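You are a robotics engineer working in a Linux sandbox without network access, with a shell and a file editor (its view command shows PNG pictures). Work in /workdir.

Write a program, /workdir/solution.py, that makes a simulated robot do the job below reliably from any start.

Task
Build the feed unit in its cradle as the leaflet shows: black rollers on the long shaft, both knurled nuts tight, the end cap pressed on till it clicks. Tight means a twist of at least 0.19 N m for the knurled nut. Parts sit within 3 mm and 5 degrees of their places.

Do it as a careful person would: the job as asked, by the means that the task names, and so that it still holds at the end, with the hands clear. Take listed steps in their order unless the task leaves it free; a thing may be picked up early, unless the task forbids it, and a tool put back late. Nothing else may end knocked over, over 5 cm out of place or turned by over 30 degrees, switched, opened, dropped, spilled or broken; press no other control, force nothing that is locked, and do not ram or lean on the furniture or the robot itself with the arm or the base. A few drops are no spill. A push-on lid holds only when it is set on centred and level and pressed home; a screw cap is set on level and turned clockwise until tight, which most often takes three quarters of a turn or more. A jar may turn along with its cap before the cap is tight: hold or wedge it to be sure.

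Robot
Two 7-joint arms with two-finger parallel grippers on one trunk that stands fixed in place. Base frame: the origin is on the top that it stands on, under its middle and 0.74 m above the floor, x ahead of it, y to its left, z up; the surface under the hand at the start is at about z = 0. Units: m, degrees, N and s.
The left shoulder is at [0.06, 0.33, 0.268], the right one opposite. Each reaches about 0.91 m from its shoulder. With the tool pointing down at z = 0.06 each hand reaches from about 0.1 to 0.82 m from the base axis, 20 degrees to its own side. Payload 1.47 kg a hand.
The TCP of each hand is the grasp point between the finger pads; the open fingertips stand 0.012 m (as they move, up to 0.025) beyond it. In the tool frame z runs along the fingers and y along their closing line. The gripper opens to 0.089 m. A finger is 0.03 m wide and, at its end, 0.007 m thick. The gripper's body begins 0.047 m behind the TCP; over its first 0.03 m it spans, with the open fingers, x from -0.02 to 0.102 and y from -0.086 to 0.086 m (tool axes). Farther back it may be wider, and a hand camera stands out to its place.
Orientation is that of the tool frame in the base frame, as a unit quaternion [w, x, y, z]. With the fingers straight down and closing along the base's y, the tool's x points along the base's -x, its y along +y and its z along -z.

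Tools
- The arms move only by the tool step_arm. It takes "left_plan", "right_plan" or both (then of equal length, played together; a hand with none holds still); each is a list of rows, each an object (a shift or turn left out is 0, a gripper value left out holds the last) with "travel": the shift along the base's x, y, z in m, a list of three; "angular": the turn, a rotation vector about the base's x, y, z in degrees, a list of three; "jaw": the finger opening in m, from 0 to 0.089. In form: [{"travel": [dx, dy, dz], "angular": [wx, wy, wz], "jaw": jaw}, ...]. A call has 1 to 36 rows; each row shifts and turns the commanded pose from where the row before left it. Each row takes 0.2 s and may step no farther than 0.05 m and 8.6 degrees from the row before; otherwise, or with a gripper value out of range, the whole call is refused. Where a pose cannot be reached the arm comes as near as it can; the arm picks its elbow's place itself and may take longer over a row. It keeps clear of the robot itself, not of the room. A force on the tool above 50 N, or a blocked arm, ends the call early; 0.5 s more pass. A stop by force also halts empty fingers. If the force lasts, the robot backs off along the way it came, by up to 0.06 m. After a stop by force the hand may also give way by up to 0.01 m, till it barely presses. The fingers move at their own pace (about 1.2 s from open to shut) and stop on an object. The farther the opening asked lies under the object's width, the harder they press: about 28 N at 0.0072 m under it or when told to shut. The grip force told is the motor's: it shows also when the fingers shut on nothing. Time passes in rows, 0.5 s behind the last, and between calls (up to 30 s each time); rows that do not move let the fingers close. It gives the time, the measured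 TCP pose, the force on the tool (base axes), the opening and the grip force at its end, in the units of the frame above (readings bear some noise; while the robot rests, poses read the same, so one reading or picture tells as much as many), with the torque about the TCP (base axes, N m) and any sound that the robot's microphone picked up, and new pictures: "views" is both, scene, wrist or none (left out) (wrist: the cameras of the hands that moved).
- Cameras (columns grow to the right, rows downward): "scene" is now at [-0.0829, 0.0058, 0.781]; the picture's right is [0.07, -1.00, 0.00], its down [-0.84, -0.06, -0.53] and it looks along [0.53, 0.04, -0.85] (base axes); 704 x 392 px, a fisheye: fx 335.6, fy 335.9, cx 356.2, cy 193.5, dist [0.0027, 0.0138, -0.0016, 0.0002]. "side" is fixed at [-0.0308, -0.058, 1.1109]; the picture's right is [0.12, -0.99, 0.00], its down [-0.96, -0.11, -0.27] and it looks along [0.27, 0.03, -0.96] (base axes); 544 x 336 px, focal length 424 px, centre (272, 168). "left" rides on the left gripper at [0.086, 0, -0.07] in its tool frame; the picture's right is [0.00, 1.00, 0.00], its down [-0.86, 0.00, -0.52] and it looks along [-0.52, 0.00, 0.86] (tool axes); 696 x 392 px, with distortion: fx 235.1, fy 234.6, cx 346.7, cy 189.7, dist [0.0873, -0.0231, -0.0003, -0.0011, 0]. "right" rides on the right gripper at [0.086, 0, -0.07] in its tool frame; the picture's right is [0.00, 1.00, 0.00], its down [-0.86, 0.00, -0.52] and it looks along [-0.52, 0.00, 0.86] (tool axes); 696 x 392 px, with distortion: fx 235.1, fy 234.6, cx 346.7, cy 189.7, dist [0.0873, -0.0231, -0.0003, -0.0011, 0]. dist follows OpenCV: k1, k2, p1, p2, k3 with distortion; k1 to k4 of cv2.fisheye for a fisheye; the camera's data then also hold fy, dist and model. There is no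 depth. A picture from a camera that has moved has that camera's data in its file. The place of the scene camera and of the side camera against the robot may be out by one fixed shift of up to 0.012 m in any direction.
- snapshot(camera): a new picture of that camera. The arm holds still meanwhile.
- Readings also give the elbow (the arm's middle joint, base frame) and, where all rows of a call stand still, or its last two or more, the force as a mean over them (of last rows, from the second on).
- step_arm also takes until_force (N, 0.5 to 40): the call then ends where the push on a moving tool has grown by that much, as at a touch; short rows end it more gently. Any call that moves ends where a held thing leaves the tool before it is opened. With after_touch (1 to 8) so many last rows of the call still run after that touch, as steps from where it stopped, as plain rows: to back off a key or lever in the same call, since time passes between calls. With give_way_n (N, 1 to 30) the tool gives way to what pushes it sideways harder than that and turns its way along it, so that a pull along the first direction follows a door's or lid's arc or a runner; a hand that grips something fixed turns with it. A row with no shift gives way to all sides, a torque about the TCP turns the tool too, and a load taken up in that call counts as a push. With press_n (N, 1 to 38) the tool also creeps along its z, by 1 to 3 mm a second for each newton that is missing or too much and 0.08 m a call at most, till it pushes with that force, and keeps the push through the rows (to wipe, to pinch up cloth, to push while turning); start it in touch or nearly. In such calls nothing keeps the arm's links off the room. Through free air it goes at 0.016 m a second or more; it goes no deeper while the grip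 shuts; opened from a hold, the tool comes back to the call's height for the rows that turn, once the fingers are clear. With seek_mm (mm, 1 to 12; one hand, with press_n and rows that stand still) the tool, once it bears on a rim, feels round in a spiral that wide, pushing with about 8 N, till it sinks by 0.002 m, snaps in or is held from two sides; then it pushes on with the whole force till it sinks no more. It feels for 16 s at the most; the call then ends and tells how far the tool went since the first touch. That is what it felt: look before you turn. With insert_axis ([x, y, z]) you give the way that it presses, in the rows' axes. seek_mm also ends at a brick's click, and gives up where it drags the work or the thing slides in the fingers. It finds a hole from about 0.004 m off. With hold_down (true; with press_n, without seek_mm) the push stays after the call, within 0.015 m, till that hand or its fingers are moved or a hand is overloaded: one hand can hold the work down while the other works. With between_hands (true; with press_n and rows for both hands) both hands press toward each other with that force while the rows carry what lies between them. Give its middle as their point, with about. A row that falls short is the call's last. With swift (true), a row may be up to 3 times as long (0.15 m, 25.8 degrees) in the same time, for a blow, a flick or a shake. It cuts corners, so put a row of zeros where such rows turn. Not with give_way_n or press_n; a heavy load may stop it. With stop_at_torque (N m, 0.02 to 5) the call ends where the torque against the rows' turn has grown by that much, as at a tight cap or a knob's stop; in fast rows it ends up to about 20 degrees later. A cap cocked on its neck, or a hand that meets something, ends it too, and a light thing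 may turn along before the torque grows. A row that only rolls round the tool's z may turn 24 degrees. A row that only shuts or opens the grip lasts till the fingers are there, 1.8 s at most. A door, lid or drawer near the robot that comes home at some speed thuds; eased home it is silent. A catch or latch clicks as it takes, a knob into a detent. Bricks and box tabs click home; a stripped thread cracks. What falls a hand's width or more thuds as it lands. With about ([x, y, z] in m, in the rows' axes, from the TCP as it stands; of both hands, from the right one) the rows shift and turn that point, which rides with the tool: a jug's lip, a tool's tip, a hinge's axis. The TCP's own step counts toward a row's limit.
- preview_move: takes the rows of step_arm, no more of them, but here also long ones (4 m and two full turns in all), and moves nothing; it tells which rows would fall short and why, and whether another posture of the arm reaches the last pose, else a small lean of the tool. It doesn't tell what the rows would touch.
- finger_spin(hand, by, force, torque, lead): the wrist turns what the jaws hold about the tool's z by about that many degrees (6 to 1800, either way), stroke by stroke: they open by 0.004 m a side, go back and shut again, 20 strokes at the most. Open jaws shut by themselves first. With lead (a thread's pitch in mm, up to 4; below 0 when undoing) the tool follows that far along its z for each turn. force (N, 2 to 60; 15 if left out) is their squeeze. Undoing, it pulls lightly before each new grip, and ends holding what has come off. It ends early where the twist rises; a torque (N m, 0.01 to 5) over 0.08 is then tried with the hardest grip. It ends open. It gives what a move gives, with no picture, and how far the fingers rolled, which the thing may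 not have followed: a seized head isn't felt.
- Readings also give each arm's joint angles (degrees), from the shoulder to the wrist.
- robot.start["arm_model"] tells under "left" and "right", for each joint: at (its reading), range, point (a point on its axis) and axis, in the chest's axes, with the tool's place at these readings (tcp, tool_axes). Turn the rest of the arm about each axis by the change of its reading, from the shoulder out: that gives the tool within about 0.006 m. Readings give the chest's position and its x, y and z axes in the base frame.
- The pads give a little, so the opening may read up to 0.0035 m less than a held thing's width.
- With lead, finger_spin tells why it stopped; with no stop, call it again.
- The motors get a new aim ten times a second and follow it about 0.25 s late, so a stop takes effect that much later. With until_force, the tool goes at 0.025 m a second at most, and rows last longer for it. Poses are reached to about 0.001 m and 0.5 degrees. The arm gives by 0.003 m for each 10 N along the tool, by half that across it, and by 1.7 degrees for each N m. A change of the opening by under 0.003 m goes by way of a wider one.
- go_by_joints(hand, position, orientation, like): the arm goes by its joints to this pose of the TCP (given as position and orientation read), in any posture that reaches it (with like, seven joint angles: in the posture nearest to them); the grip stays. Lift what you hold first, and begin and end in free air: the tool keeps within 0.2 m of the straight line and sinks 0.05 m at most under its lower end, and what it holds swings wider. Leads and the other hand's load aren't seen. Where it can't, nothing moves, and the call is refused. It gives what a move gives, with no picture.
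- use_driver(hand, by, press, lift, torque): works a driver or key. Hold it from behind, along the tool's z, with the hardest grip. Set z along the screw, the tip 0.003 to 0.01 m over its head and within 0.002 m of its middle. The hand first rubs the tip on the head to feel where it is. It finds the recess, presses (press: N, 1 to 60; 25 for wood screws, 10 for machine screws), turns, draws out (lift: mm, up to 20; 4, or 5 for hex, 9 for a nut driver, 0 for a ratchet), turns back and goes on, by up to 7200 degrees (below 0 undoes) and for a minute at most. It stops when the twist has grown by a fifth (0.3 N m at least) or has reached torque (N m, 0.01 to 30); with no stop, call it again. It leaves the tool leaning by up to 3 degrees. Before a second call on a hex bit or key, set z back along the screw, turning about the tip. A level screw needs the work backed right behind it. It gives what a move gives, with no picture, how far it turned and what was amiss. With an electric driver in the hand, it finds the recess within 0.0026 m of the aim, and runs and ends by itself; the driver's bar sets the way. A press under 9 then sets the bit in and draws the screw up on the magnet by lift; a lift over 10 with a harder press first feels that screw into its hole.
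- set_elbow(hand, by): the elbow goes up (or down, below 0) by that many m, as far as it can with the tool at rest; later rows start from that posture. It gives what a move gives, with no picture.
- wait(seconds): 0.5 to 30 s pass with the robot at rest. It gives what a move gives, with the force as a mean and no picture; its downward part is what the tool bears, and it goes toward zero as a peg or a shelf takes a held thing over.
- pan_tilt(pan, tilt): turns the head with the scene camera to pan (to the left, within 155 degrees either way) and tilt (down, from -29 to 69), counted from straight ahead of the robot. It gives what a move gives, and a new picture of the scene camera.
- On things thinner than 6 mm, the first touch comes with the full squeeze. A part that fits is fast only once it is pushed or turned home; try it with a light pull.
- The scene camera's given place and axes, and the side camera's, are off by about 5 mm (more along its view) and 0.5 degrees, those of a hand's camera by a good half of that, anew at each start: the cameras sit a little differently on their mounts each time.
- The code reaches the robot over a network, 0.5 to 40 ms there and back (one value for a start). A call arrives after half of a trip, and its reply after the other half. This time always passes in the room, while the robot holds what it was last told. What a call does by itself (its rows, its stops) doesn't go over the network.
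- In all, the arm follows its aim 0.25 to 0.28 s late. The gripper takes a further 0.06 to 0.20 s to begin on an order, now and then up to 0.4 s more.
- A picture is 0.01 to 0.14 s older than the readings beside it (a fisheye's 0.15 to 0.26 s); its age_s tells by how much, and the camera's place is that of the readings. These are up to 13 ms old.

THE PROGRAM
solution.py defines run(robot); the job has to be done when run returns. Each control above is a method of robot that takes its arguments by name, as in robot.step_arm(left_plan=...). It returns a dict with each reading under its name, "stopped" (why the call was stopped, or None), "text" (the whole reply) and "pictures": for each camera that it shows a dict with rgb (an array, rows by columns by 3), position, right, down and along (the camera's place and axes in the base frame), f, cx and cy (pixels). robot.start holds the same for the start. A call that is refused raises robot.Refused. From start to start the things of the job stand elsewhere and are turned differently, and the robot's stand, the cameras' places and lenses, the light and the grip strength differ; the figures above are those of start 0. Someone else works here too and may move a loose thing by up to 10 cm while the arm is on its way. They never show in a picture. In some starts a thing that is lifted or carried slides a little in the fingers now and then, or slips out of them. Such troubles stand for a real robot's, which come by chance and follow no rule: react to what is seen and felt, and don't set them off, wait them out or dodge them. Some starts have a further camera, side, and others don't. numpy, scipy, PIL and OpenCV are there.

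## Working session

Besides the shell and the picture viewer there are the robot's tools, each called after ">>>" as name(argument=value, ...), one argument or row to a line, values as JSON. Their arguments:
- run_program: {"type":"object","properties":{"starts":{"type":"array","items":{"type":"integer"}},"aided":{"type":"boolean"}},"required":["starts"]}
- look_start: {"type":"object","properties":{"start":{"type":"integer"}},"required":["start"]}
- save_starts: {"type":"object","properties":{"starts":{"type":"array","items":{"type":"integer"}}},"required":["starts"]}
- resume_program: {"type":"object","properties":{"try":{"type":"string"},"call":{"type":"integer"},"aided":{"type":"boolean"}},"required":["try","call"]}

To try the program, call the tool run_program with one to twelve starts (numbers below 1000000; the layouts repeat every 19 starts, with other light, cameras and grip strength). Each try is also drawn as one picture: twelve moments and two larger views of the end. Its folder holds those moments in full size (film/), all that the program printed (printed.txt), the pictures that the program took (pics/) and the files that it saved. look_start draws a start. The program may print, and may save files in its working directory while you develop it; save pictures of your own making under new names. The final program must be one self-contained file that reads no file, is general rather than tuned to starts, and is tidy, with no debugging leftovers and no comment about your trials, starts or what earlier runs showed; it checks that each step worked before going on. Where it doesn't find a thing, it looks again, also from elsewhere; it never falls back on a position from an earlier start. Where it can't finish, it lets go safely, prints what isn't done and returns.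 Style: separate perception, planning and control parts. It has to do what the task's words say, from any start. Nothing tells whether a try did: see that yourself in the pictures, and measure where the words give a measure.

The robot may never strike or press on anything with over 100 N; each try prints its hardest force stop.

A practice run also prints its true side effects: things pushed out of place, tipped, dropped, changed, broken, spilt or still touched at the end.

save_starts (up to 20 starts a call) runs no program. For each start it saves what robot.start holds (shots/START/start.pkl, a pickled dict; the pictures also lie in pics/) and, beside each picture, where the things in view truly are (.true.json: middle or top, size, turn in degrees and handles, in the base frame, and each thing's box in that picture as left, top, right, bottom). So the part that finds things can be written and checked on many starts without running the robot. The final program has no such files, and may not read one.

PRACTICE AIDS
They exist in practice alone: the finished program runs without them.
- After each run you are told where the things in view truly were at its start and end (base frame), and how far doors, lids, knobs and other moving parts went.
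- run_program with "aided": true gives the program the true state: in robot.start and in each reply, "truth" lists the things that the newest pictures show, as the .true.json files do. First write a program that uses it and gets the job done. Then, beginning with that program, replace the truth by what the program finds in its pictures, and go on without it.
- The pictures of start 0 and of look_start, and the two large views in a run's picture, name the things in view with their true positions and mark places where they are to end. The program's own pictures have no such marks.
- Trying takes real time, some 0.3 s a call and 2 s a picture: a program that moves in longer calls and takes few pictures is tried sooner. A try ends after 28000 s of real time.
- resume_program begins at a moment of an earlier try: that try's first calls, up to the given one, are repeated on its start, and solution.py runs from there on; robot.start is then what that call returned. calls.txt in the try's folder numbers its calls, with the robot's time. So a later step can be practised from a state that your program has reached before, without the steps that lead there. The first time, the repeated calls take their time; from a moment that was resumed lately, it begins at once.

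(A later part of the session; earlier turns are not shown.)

View /workdir/pics/m.png

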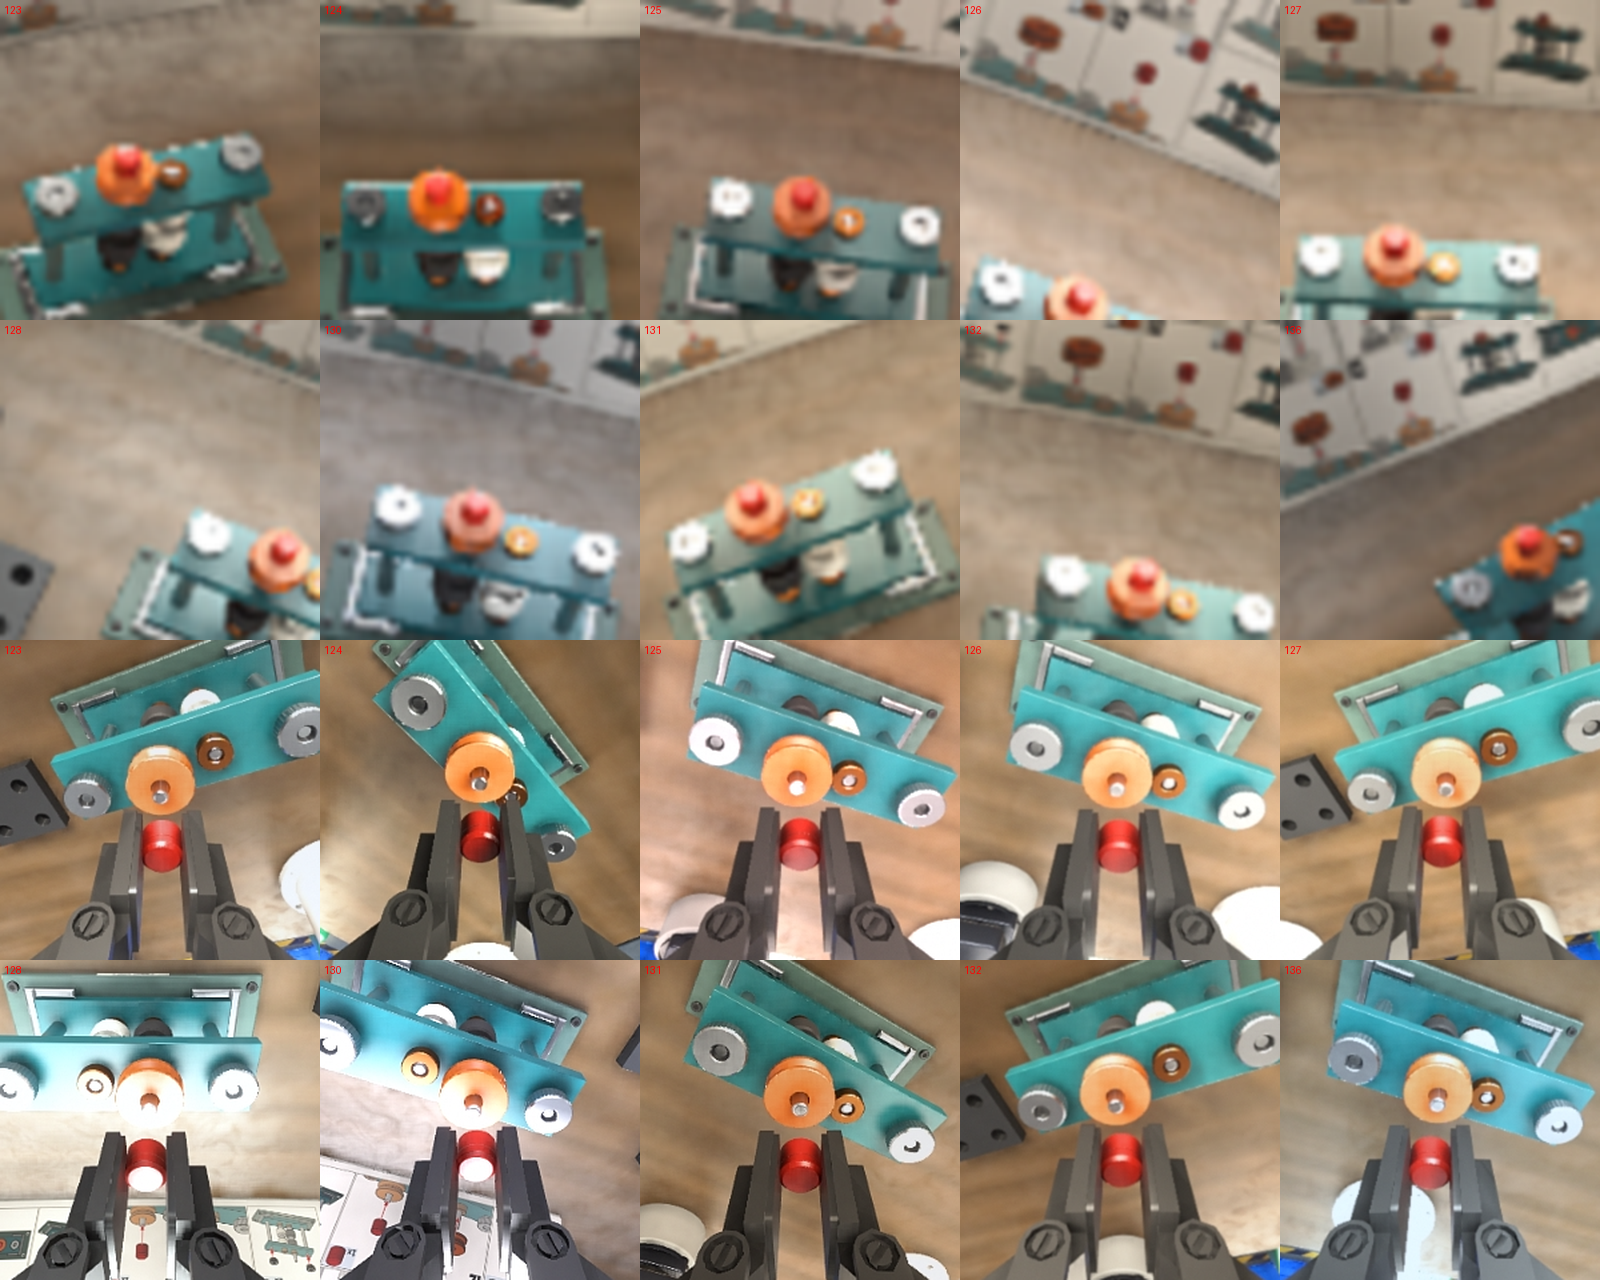

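View /workdir/pics/m2.png

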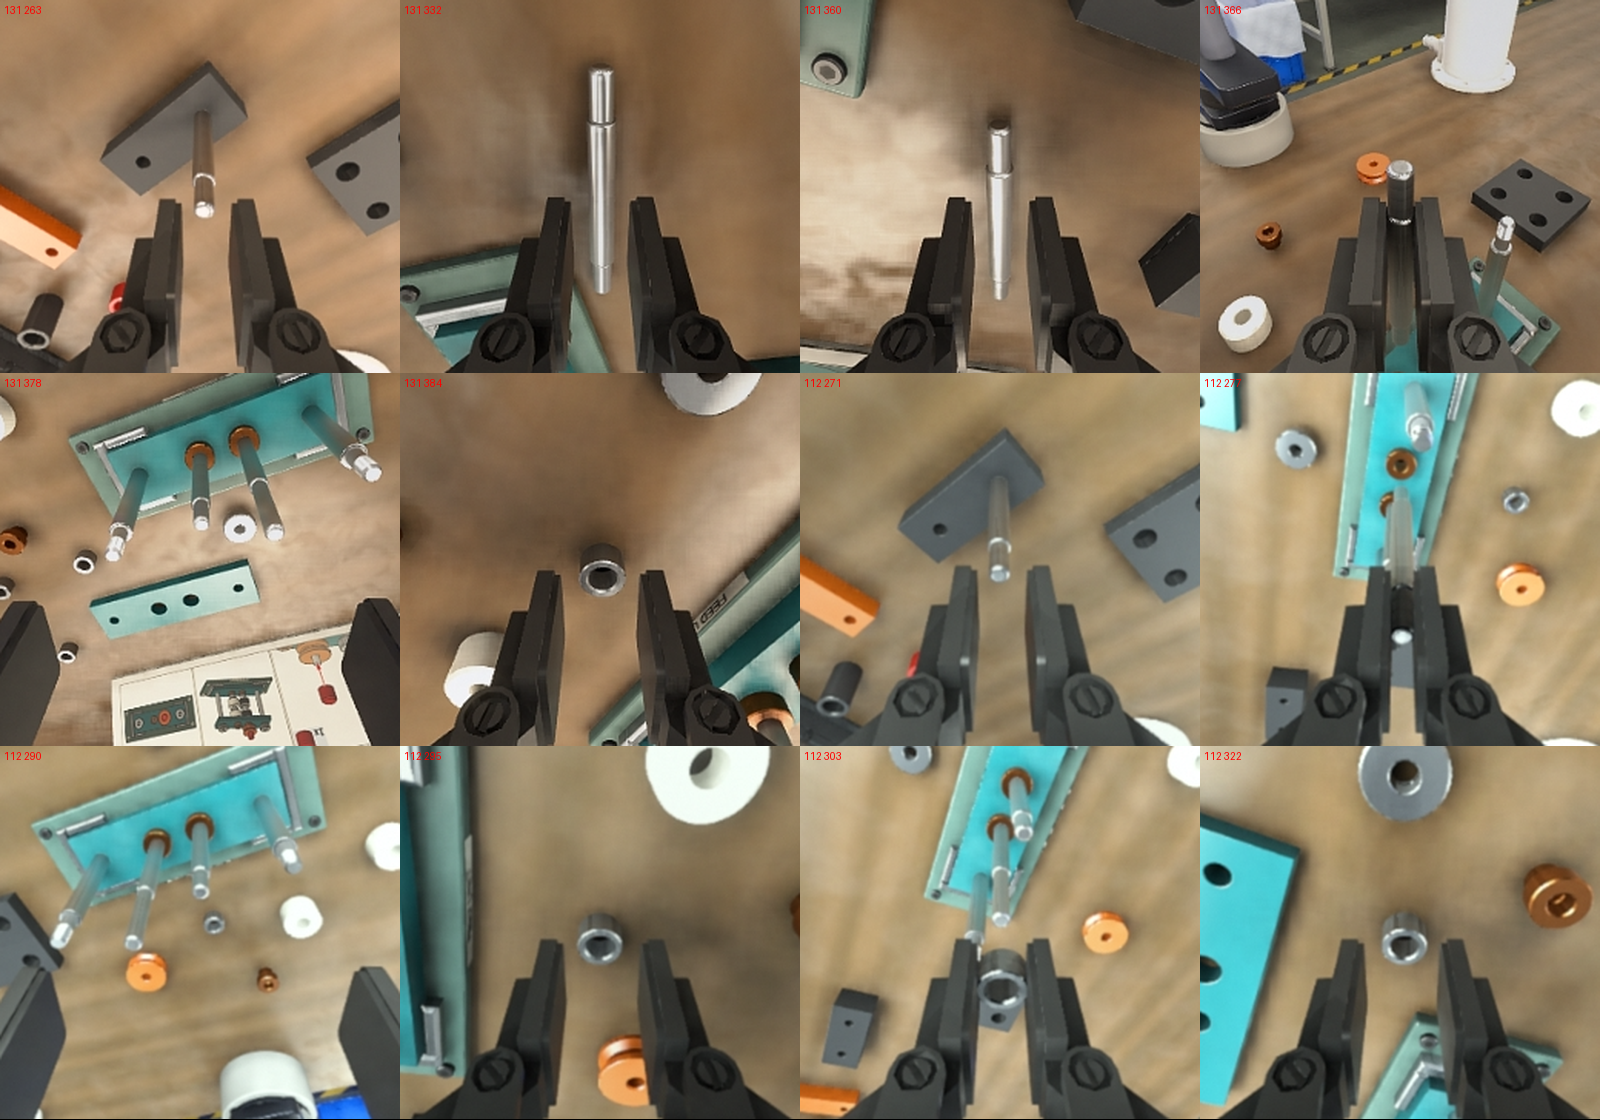

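```bash
cd /workdir; head -n 28 solution.py; grep -n -i "trial\|layout\|debug\|TODO\|truth\|open(\|pickle\|imwrite\|start [0-9]" solution.py; grep -n "print(" solution.py; cmp solution.py runs/035_start123/solution.py && echo "identical to the tested file"
```

```text
"""Builds the feed unit in its cradle, step by step as its leaflet shows.

The file has four parts: the dimensions of the kit and the robot, perception (fitting the parts' outlines to the
hand cameras' pictures), planning (grasps, free spots and paths) and control (moves, fits and the order of the steps).
Lengths are in metres and angles in degrees, in the robot's base frame unless said otherwise.
"""
import contextlib
import copy
import functools
import itertools
from collections import namedtuple

import cv2
import numpy as np
from scipy.spatial.transform import Rotation

MM = 0.001
UP = np.array([0.0, 0.0, 1.0])
UPSIDE_DOWN = np.diag([-1.0, 1.0, -1.0])


# ======================================================================================================================
# Dimensions
# ======================================================================================================================

class Round:
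    """A turned part: a stack of cylinders, each given as (radius, from height, to height) in mm, and its bore."""

1771:            print(f"Fitted: {step.kind.name}")
1790:                print(f"At the {step.kind.name}: {trouble}")
1964:        print(f"The {seat.kind.name} was felt to go in, but does not show clearly.")
2046:                print(f"While clearing the hands: {trouble}")
2053:        print("The feed unit is built.")
2056:        print(f"Stopped: {trouble}. Not done: {', '.join(step.kind.name for step in STEPS[done:])}.")
identical to the tested file
```

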